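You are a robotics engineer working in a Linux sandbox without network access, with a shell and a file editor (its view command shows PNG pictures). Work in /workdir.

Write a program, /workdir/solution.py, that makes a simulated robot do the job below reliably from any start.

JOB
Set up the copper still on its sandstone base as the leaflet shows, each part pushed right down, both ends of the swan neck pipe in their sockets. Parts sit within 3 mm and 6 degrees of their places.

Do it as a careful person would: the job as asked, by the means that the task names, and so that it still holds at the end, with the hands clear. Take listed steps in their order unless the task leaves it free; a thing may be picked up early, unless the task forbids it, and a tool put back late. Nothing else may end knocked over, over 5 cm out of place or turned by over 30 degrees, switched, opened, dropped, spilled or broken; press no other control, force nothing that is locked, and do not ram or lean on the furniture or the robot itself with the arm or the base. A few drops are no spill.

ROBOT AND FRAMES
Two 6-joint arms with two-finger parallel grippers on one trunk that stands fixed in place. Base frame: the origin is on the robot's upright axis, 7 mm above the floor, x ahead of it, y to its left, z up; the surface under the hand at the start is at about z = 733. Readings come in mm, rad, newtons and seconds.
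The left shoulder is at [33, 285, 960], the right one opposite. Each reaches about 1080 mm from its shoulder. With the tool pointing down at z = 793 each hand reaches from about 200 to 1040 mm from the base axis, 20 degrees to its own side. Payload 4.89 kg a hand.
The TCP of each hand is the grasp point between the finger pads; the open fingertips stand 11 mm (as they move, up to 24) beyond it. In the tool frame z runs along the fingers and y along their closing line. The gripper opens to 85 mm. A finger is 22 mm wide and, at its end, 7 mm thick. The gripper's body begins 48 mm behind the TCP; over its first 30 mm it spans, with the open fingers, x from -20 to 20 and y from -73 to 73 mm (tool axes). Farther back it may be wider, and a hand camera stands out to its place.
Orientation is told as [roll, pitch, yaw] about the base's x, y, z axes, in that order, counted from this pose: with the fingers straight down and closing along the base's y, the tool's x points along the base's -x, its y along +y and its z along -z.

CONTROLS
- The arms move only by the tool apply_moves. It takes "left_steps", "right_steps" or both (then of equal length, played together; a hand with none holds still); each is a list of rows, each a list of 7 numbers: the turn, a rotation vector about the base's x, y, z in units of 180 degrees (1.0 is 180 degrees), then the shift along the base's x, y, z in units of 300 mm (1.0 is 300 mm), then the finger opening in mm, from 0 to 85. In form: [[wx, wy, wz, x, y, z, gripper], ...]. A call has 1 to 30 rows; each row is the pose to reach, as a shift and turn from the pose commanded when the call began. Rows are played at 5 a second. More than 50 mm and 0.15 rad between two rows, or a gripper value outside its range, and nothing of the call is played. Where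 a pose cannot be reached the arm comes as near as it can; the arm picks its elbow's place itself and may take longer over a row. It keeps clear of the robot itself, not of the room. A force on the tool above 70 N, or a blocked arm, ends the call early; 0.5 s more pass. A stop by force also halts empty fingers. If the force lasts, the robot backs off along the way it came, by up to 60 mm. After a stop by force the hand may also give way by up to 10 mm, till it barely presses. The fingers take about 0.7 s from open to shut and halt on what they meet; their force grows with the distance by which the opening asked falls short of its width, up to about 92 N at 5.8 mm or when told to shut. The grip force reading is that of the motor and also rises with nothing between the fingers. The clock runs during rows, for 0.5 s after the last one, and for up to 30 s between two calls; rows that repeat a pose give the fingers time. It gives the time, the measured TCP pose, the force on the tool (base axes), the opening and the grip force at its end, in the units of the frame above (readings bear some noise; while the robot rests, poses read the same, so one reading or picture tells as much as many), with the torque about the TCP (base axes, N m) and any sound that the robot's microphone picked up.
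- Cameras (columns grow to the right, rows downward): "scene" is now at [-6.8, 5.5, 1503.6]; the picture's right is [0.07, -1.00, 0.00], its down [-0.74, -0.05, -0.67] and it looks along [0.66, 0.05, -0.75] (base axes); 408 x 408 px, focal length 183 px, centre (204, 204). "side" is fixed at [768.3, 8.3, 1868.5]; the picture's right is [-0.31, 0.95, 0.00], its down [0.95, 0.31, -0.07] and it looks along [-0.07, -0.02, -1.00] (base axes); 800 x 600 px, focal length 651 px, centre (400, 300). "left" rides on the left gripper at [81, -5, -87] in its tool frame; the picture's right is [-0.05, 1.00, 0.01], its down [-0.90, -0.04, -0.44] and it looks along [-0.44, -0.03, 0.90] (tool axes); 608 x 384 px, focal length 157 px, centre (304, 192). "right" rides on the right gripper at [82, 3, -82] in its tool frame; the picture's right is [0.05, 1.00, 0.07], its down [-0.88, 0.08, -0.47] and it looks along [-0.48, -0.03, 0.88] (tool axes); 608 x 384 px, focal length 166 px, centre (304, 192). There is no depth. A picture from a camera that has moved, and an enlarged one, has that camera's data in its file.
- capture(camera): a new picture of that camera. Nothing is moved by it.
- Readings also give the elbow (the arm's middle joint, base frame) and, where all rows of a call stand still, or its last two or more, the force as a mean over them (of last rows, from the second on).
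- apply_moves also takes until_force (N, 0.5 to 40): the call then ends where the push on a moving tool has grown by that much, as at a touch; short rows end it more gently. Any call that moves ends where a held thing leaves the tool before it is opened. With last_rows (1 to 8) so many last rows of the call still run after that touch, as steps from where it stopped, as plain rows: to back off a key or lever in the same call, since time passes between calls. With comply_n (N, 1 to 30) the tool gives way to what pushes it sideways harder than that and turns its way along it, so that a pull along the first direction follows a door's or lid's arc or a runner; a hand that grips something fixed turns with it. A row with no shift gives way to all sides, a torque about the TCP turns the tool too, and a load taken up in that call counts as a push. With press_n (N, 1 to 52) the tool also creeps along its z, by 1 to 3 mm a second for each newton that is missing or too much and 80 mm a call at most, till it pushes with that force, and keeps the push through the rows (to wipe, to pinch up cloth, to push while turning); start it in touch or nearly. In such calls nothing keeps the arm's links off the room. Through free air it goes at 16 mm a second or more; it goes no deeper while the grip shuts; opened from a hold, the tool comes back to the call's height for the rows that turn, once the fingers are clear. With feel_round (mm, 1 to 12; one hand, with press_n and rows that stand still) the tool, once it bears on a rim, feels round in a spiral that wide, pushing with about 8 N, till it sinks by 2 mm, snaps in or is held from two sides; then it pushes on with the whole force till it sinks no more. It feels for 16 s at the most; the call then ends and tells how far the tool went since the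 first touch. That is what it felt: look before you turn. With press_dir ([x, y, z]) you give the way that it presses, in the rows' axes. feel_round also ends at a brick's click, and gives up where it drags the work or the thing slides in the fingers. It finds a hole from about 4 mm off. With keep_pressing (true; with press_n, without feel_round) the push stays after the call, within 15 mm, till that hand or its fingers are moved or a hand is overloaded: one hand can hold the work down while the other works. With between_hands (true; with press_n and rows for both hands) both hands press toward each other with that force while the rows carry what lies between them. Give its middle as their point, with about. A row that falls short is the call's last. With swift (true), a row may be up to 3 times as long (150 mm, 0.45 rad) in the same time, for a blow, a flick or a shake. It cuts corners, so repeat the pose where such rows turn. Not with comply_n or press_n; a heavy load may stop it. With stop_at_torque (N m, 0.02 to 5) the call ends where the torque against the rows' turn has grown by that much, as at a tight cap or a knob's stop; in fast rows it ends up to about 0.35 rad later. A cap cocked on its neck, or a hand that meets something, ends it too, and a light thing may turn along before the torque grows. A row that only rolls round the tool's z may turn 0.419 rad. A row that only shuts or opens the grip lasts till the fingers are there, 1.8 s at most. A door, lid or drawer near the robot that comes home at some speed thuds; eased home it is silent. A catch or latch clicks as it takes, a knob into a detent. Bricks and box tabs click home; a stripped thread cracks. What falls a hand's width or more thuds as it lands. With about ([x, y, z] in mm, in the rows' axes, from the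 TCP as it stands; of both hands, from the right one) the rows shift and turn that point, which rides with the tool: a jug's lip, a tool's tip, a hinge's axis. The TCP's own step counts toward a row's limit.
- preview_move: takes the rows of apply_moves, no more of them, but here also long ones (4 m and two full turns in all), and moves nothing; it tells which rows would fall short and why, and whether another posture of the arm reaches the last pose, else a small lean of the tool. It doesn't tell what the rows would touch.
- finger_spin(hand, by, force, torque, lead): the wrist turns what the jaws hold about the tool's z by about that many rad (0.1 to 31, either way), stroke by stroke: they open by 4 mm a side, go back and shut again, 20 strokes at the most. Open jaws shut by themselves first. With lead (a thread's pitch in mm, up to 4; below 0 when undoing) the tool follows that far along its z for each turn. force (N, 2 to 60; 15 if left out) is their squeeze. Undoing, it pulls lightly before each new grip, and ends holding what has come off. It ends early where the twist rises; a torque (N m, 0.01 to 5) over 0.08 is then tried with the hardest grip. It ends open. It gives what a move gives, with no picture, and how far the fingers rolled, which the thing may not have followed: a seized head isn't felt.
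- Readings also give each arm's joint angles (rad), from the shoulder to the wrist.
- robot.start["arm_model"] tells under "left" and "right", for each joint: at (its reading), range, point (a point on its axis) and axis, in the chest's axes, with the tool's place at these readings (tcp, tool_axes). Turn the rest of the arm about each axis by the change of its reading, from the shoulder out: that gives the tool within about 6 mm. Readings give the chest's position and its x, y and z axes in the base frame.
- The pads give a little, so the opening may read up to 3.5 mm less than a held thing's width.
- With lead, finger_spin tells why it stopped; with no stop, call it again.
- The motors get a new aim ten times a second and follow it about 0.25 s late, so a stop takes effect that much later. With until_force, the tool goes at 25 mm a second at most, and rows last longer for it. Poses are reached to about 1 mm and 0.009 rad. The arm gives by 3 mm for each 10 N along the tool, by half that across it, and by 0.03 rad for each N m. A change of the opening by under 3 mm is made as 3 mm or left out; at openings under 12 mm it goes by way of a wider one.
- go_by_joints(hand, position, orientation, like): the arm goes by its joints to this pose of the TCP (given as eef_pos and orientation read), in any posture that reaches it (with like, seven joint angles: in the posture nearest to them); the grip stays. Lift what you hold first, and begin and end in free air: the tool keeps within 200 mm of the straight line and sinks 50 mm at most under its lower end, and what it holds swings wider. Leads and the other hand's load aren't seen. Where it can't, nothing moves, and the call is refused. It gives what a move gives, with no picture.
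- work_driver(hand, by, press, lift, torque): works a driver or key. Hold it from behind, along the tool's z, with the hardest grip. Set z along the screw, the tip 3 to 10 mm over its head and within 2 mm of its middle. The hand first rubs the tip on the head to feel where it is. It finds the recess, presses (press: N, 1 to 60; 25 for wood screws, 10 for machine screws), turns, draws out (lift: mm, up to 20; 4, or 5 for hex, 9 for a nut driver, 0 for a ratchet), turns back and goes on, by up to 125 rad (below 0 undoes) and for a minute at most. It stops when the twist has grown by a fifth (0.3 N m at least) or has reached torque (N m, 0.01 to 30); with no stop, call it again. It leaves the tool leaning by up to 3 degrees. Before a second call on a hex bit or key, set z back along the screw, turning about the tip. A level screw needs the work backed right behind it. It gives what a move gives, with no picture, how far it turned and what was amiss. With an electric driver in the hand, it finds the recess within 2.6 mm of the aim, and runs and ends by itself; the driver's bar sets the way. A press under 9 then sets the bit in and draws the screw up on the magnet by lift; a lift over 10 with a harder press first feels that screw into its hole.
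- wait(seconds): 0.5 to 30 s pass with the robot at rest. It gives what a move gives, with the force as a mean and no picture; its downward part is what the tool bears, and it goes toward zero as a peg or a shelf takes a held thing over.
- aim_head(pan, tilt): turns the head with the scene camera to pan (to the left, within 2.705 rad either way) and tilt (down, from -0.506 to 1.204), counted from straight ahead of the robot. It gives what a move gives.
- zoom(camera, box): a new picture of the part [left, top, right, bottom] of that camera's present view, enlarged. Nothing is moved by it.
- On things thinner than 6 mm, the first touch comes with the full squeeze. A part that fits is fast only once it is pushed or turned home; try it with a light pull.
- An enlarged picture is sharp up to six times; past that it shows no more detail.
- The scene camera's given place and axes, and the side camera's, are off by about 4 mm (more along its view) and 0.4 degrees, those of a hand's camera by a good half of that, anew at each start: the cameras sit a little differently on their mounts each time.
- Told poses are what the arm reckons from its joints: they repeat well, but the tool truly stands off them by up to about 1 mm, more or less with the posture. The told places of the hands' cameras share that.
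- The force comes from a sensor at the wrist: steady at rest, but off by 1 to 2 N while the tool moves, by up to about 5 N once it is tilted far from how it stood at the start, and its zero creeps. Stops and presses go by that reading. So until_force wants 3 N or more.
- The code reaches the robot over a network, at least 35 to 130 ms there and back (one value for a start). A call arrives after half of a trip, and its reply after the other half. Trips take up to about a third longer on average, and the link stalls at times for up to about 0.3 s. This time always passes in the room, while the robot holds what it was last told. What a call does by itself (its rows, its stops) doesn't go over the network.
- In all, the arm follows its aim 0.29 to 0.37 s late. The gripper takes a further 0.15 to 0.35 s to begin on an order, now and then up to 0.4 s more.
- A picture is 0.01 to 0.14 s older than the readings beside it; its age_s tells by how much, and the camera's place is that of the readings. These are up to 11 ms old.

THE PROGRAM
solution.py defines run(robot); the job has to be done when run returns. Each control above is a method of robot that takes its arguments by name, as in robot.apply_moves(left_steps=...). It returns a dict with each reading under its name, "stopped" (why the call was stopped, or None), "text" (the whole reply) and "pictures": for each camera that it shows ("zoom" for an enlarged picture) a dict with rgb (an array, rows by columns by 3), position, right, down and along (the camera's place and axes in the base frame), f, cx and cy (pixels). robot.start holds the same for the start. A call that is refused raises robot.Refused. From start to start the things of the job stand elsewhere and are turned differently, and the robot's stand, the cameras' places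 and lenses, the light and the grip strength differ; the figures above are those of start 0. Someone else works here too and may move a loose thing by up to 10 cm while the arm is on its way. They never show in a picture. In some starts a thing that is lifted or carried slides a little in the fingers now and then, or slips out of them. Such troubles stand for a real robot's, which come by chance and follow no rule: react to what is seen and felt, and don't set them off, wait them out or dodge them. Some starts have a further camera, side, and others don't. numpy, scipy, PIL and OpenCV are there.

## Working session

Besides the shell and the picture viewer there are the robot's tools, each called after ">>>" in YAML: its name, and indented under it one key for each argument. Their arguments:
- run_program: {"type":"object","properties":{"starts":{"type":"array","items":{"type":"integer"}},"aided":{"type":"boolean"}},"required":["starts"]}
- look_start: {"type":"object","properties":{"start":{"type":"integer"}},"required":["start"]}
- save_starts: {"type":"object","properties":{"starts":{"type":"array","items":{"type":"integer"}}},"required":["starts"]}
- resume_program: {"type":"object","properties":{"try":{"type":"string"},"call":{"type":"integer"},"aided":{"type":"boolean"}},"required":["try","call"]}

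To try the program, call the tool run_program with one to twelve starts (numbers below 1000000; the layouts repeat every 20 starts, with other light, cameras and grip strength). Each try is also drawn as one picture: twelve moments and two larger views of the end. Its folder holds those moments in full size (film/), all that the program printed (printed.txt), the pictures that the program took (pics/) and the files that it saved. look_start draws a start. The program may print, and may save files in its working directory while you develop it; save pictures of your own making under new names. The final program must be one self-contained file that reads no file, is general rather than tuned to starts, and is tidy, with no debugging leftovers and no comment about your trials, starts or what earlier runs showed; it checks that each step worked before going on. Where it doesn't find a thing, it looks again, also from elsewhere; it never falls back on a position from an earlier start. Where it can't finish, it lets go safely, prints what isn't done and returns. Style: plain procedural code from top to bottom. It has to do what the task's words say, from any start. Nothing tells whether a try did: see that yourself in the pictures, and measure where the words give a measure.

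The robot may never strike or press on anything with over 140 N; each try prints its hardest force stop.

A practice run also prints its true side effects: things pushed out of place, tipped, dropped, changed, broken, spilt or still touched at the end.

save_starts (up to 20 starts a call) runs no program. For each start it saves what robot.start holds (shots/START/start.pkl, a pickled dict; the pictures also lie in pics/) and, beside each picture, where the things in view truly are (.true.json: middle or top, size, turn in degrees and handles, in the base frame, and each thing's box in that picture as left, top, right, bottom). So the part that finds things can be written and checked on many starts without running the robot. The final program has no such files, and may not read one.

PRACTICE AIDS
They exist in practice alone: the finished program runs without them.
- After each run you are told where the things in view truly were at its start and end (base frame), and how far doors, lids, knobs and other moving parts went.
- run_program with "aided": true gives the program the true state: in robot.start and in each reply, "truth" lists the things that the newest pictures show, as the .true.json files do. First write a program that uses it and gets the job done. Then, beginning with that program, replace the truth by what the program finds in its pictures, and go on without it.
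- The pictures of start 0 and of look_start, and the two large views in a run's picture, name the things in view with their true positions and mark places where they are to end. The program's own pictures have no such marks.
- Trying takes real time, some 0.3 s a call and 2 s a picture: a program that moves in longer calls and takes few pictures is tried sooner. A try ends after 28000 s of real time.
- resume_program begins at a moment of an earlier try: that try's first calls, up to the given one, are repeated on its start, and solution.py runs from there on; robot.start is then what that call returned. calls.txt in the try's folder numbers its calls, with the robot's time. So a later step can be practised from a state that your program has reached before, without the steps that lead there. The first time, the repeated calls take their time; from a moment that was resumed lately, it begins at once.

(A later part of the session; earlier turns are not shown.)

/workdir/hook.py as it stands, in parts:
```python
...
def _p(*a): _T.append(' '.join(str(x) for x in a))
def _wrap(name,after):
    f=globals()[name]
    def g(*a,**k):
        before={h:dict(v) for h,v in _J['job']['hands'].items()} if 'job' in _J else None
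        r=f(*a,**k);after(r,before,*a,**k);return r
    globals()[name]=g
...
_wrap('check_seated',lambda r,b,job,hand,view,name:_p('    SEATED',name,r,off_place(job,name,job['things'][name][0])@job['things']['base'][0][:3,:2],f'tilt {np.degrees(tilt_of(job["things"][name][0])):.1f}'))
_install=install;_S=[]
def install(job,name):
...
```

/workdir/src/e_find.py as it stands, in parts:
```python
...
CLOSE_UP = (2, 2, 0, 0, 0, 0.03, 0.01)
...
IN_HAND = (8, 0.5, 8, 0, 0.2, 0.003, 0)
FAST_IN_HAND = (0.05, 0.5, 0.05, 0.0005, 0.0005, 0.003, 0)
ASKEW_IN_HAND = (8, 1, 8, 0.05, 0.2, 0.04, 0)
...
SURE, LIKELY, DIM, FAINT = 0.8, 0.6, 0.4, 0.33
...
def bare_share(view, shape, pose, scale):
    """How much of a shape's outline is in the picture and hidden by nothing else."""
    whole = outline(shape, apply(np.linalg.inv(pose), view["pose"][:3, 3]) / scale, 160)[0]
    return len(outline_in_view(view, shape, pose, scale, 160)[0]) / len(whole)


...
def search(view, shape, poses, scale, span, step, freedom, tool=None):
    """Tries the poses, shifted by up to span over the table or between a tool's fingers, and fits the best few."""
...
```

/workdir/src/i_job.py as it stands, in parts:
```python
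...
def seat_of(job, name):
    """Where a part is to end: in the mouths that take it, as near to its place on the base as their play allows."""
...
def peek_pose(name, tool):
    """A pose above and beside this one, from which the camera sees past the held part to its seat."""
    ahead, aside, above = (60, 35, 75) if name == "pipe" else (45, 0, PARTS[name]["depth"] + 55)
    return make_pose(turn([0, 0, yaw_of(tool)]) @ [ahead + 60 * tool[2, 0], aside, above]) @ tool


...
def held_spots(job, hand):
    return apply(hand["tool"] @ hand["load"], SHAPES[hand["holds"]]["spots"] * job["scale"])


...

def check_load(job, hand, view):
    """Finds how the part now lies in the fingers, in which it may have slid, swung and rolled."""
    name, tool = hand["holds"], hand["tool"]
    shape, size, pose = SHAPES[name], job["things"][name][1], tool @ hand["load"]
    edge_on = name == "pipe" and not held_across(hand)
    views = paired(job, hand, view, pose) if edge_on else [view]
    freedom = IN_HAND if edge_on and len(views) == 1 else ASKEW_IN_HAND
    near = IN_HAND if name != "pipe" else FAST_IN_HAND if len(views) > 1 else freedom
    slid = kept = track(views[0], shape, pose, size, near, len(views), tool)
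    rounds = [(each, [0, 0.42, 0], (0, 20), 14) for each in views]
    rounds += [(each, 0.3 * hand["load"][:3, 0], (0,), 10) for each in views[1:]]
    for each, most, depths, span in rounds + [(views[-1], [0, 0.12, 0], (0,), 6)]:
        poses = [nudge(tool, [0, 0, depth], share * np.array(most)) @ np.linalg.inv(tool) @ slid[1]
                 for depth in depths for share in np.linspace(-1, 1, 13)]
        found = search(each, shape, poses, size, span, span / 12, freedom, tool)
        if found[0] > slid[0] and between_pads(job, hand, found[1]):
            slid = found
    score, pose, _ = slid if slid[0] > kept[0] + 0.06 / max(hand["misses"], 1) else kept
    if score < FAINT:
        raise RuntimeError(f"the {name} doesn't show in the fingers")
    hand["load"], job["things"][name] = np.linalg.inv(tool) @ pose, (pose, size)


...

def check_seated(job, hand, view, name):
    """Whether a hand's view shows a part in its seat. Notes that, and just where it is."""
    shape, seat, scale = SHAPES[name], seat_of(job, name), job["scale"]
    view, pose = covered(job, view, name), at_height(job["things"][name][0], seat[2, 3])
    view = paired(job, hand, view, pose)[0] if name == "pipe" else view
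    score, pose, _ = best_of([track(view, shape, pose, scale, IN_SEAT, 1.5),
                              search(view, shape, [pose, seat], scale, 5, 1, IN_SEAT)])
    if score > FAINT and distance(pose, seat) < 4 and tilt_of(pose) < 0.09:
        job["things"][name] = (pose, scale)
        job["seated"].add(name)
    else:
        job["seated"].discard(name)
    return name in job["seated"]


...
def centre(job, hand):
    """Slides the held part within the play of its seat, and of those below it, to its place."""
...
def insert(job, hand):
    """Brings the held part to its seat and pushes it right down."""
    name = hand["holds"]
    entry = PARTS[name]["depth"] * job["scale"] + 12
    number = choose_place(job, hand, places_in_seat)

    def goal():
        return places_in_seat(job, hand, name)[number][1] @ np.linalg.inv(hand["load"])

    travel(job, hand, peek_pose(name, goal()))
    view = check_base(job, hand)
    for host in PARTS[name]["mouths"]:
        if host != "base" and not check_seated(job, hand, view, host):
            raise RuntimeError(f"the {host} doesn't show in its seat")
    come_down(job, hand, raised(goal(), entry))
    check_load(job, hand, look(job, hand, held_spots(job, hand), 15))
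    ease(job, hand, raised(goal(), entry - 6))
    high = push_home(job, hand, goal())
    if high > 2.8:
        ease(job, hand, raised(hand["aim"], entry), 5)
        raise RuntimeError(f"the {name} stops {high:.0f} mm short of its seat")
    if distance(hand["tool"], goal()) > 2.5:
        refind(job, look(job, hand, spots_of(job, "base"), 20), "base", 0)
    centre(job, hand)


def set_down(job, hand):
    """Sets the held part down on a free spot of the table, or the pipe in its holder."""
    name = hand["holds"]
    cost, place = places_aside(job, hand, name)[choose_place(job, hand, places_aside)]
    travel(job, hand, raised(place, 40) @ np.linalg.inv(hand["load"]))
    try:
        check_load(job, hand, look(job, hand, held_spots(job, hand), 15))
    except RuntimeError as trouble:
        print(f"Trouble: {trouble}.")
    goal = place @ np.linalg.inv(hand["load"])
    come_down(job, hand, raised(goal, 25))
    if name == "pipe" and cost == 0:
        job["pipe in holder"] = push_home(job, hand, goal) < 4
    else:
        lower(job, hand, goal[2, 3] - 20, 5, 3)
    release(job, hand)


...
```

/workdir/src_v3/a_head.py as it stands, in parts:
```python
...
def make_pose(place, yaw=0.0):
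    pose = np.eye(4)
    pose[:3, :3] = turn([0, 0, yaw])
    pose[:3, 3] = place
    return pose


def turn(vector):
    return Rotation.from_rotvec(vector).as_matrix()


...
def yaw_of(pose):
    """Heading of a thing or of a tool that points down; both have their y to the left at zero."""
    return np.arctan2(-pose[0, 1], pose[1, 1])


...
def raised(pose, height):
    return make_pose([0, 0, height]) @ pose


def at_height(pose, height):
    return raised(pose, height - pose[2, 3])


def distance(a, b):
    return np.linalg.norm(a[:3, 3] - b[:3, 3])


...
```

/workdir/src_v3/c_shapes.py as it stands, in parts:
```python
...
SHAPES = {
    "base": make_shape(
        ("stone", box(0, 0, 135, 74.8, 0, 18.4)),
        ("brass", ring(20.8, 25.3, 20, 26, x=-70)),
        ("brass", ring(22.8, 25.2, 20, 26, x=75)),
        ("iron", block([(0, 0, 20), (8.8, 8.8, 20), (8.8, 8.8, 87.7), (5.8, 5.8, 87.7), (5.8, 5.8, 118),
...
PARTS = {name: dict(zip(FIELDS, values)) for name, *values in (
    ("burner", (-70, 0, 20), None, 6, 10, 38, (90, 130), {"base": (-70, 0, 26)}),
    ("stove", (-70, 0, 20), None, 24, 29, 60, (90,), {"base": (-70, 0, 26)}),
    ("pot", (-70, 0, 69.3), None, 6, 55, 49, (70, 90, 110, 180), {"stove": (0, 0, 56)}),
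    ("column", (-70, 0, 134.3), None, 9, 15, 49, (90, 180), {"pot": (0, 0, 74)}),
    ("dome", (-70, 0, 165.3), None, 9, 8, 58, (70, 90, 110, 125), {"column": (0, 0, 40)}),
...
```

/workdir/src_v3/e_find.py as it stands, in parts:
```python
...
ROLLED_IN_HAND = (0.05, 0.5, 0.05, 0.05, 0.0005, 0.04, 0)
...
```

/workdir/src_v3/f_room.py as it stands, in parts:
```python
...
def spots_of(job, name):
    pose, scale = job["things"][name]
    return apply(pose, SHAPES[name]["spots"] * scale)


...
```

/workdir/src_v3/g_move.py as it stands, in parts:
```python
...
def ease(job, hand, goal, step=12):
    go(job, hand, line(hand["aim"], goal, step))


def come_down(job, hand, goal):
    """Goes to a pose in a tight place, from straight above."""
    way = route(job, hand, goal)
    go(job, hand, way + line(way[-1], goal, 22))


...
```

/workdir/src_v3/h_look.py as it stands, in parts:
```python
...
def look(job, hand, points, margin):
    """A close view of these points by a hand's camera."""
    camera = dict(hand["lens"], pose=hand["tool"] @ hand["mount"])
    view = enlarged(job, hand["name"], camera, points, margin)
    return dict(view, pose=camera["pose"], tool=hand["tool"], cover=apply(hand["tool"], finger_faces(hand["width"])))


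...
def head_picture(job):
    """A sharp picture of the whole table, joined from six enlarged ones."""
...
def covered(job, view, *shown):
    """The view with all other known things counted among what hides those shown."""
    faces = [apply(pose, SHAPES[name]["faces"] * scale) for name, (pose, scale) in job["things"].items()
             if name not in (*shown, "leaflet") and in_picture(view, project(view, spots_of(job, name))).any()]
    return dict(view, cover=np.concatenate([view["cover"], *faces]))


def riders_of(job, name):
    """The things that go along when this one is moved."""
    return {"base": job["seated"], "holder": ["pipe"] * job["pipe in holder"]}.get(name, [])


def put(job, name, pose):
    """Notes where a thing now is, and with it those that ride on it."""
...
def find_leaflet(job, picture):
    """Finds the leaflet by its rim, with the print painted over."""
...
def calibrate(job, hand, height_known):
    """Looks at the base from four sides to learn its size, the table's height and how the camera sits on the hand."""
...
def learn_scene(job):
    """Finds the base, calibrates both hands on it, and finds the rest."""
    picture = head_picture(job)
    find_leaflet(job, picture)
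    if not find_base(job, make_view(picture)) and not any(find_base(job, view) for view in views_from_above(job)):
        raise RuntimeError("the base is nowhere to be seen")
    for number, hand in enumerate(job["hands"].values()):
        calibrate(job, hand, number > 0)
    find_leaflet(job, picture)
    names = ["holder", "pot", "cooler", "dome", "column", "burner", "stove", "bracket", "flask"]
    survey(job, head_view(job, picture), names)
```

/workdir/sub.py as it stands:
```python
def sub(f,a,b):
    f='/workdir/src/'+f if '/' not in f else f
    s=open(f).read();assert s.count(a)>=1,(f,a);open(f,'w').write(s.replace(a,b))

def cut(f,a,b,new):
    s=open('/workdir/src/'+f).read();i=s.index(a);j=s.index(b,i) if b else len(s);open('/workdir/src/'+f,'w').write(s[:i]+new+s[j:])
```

View /tmp/a.png

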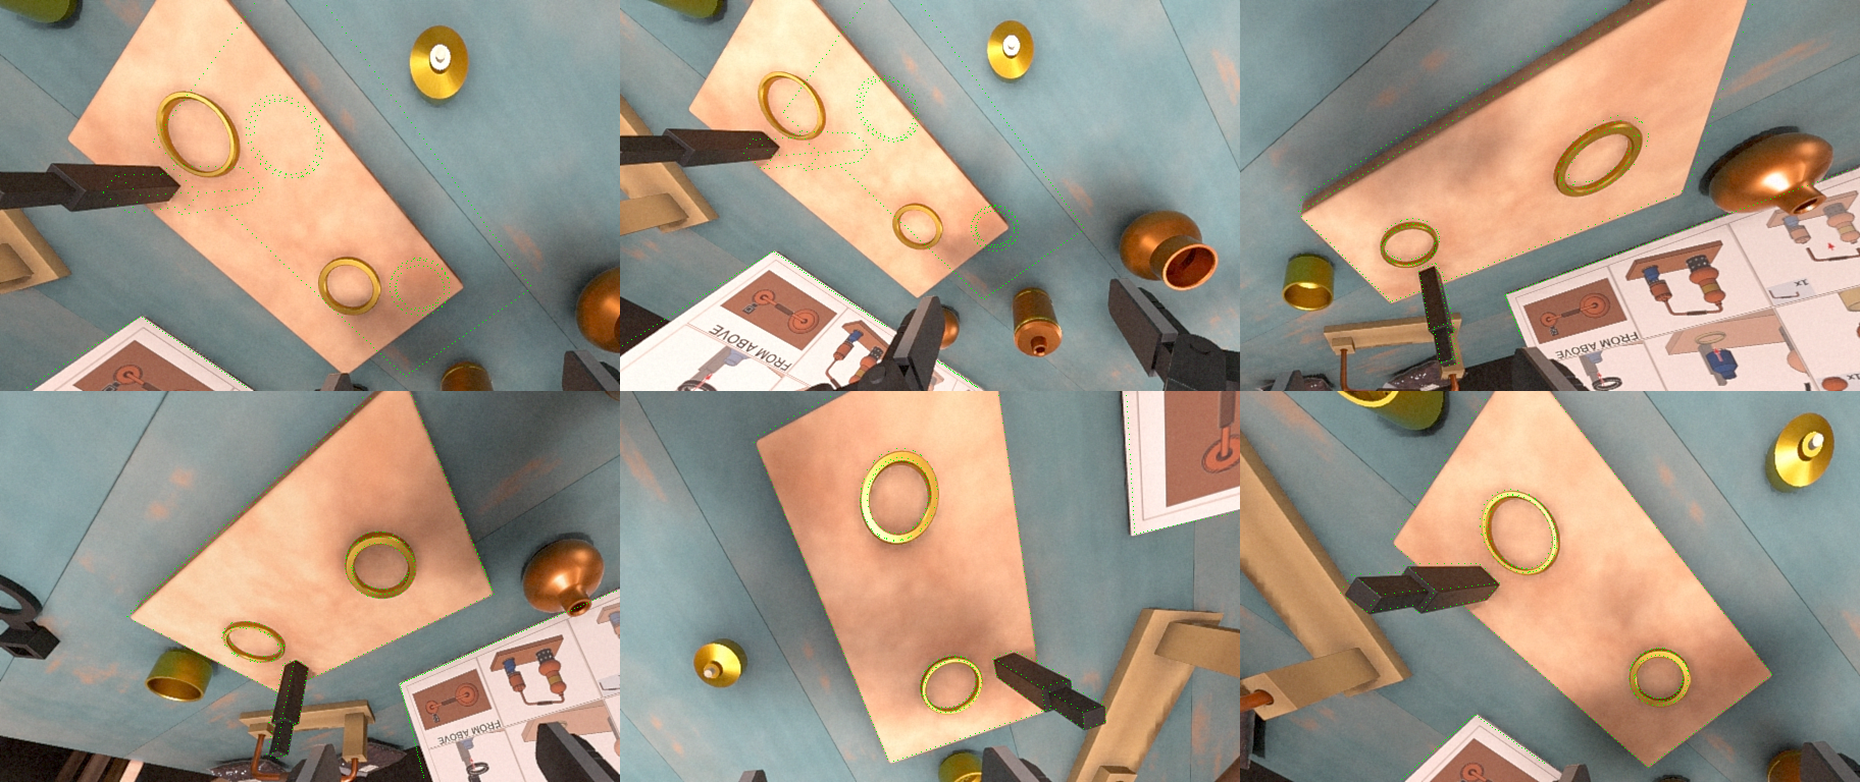

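```bash
cd /workdir && python3 - <<'E'
from sub import *
sub('h_look.py','''    return {"base": job["seated"], "holder": ["pipe"] * job["pipe in holder"]}.get(name, [])''','''    return {"base": job["seated"], "holder": ["pipe"] if job["pipe in holder"] else []}.get(name, [])''')
sub('h_look.py','''        calibrate(job, hand, number > 0)
    find_leaflet(job, picture)
''','''        calibrate(job, hand, number > 0)
    picture = head_picture(job)
    find_leaflet(job, picture)
''')
sub('i_job.py','''    ahead, aside, above = (60, 35, 75) if name == "pipe" else (45, 0, PARTS[name]["depth"] + 55)
    return make_pose(turn([0, 0, yaw_of(tool)]) @ [ahead + 60 * tool[2, 0], aside, above]) @ tool
''','''    lean = tool[2, 0]
    shift = (60 + 150 * lean, 35, 75) if name == "pipe" else (45 + 60 * lean, 0, PARTS[name]["depth"] + 55)
    return make_pose(turn([0, 0, yaw_of(tool)]) @ shift) @ tool
''')
sub('e_find.py','FAST_IN_HAND = (0.05, 0.5, 0.05, 0.0005, 0.0005, 0.003, 0)','FIRM_IN_HAND = (0.05, 0.5, 0.05, 0.0005, 0.0005, 0.003, 0)\nROLLED_IN_HAND = (0.05, 0.5, 0.05, 0.05, 0.0005, 0.04, 0)')
sub('i_job.py','''def check_load(job, hand, view):
    """Finds how the part now lies in the fingers, in which it may have slid, swung and rolled."""
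''','''def check_load(job, hand, view, pipe_freedom=ROLLED_IN_HAND):
    """Finds how the part now lies in the fingers, in which it may have slid, swung and rolled."""
''')
sub('i_job.py','else FAST_IN_HAND if len','else pipe_freedom if len')
sub('i_job.py','''    come_down(job, hand, raised(goal(), entry))
    check_load(job, hand, look(job, hand, held_spots(job, hand), 15))
''','''    come_down(job, hand, raised(goal(), entry))
    check_load(job, hand, look(job, hand, held_spots(job, hand), 15), FIRM_IN_HAND)
''')
cut('i_job.py','''    if high > 2.8:''','def set_down','''    if high > 2.8 or base_has_moved(job, hand):
        ease(job, hand, raised(hand["aim"], entry), 5)
        raise RuntimeError(f"the {name} stops {high:.0f} mm short of its seat" if high > 2.8 else "the base has moved")
    centre(job, hand)


''')
sub('i_job.py','''def check_seated(job, hand, view, name):
    """Whether a hand's view shows a part in its seat. Notes that, and just where it is."""
    shape, seat, scale = SHAPES[name], seat_of(job, name), job["scale"]
    view, pose = covered(job, view, name), at_height(job["things"][name][0], seat[2, 3])
''','''def base_has_moved(job, hand):
    """Whether the base is no longer under the hand as it was. A small shift is just noted."""
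    view, (before, scale) = look(job, hand, spots_of(job, "base"), 20), job["things"]["base"]
    score, pose, _ = search(covered(job, view, "base"), SHAPES["base"], [before], scale, 6, 1, CLOSE_UP)
    if score > DIM:
        put(job, "base", pose)
    return score <= DIM or distance(before, pose) > 6


def check_seated(job, hand, view, name):
    """Whether a part is in its seat, as far as a hand's view shows. Notes that, and just where it is."""
    shape, seat, scale = SHAPES[name], seat_of(job, name), job["scale"]
    view, pose = covered(job, view, name), at_height(job["things"][name][0], seat[2, 3])
    if name in job["seated"] and bare_share(view, shape, pose, scale) < 0.25:
        return True
''')
s=open('hook.py').read()
s=s.replace("_install=install;","_wrap('bare_share',lambda r,b,*a:_sys._getframe(2).f_code.co_name=='check_seated' and _p('    bare',round(r,2)))\n_install=install;")
open('hook.py','w').write(s)
E
./build.sh; grep -n 'pipe in holder' src/*.py
```

```text
src/h_look.py:96:    return {"base": job["seated"], "holder": ["pipe"] if job["pipe in holder"] else []}.get(name, [])
src/i_job.py:140:    return "holder" if name == "pipe" and job["pipe in holder"] else name
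src/i_job.py:203:    job["pipe in holder"] &= name != "pipe"
src/i_job.py:387:        job["pipe in holder"] = push_home(job, hand, goal) < 4
src/i_job.py:470:           "fallen": set(), "table": 740.0, "scale": 1.0, "pipe in holder": True, "empty": [],
```

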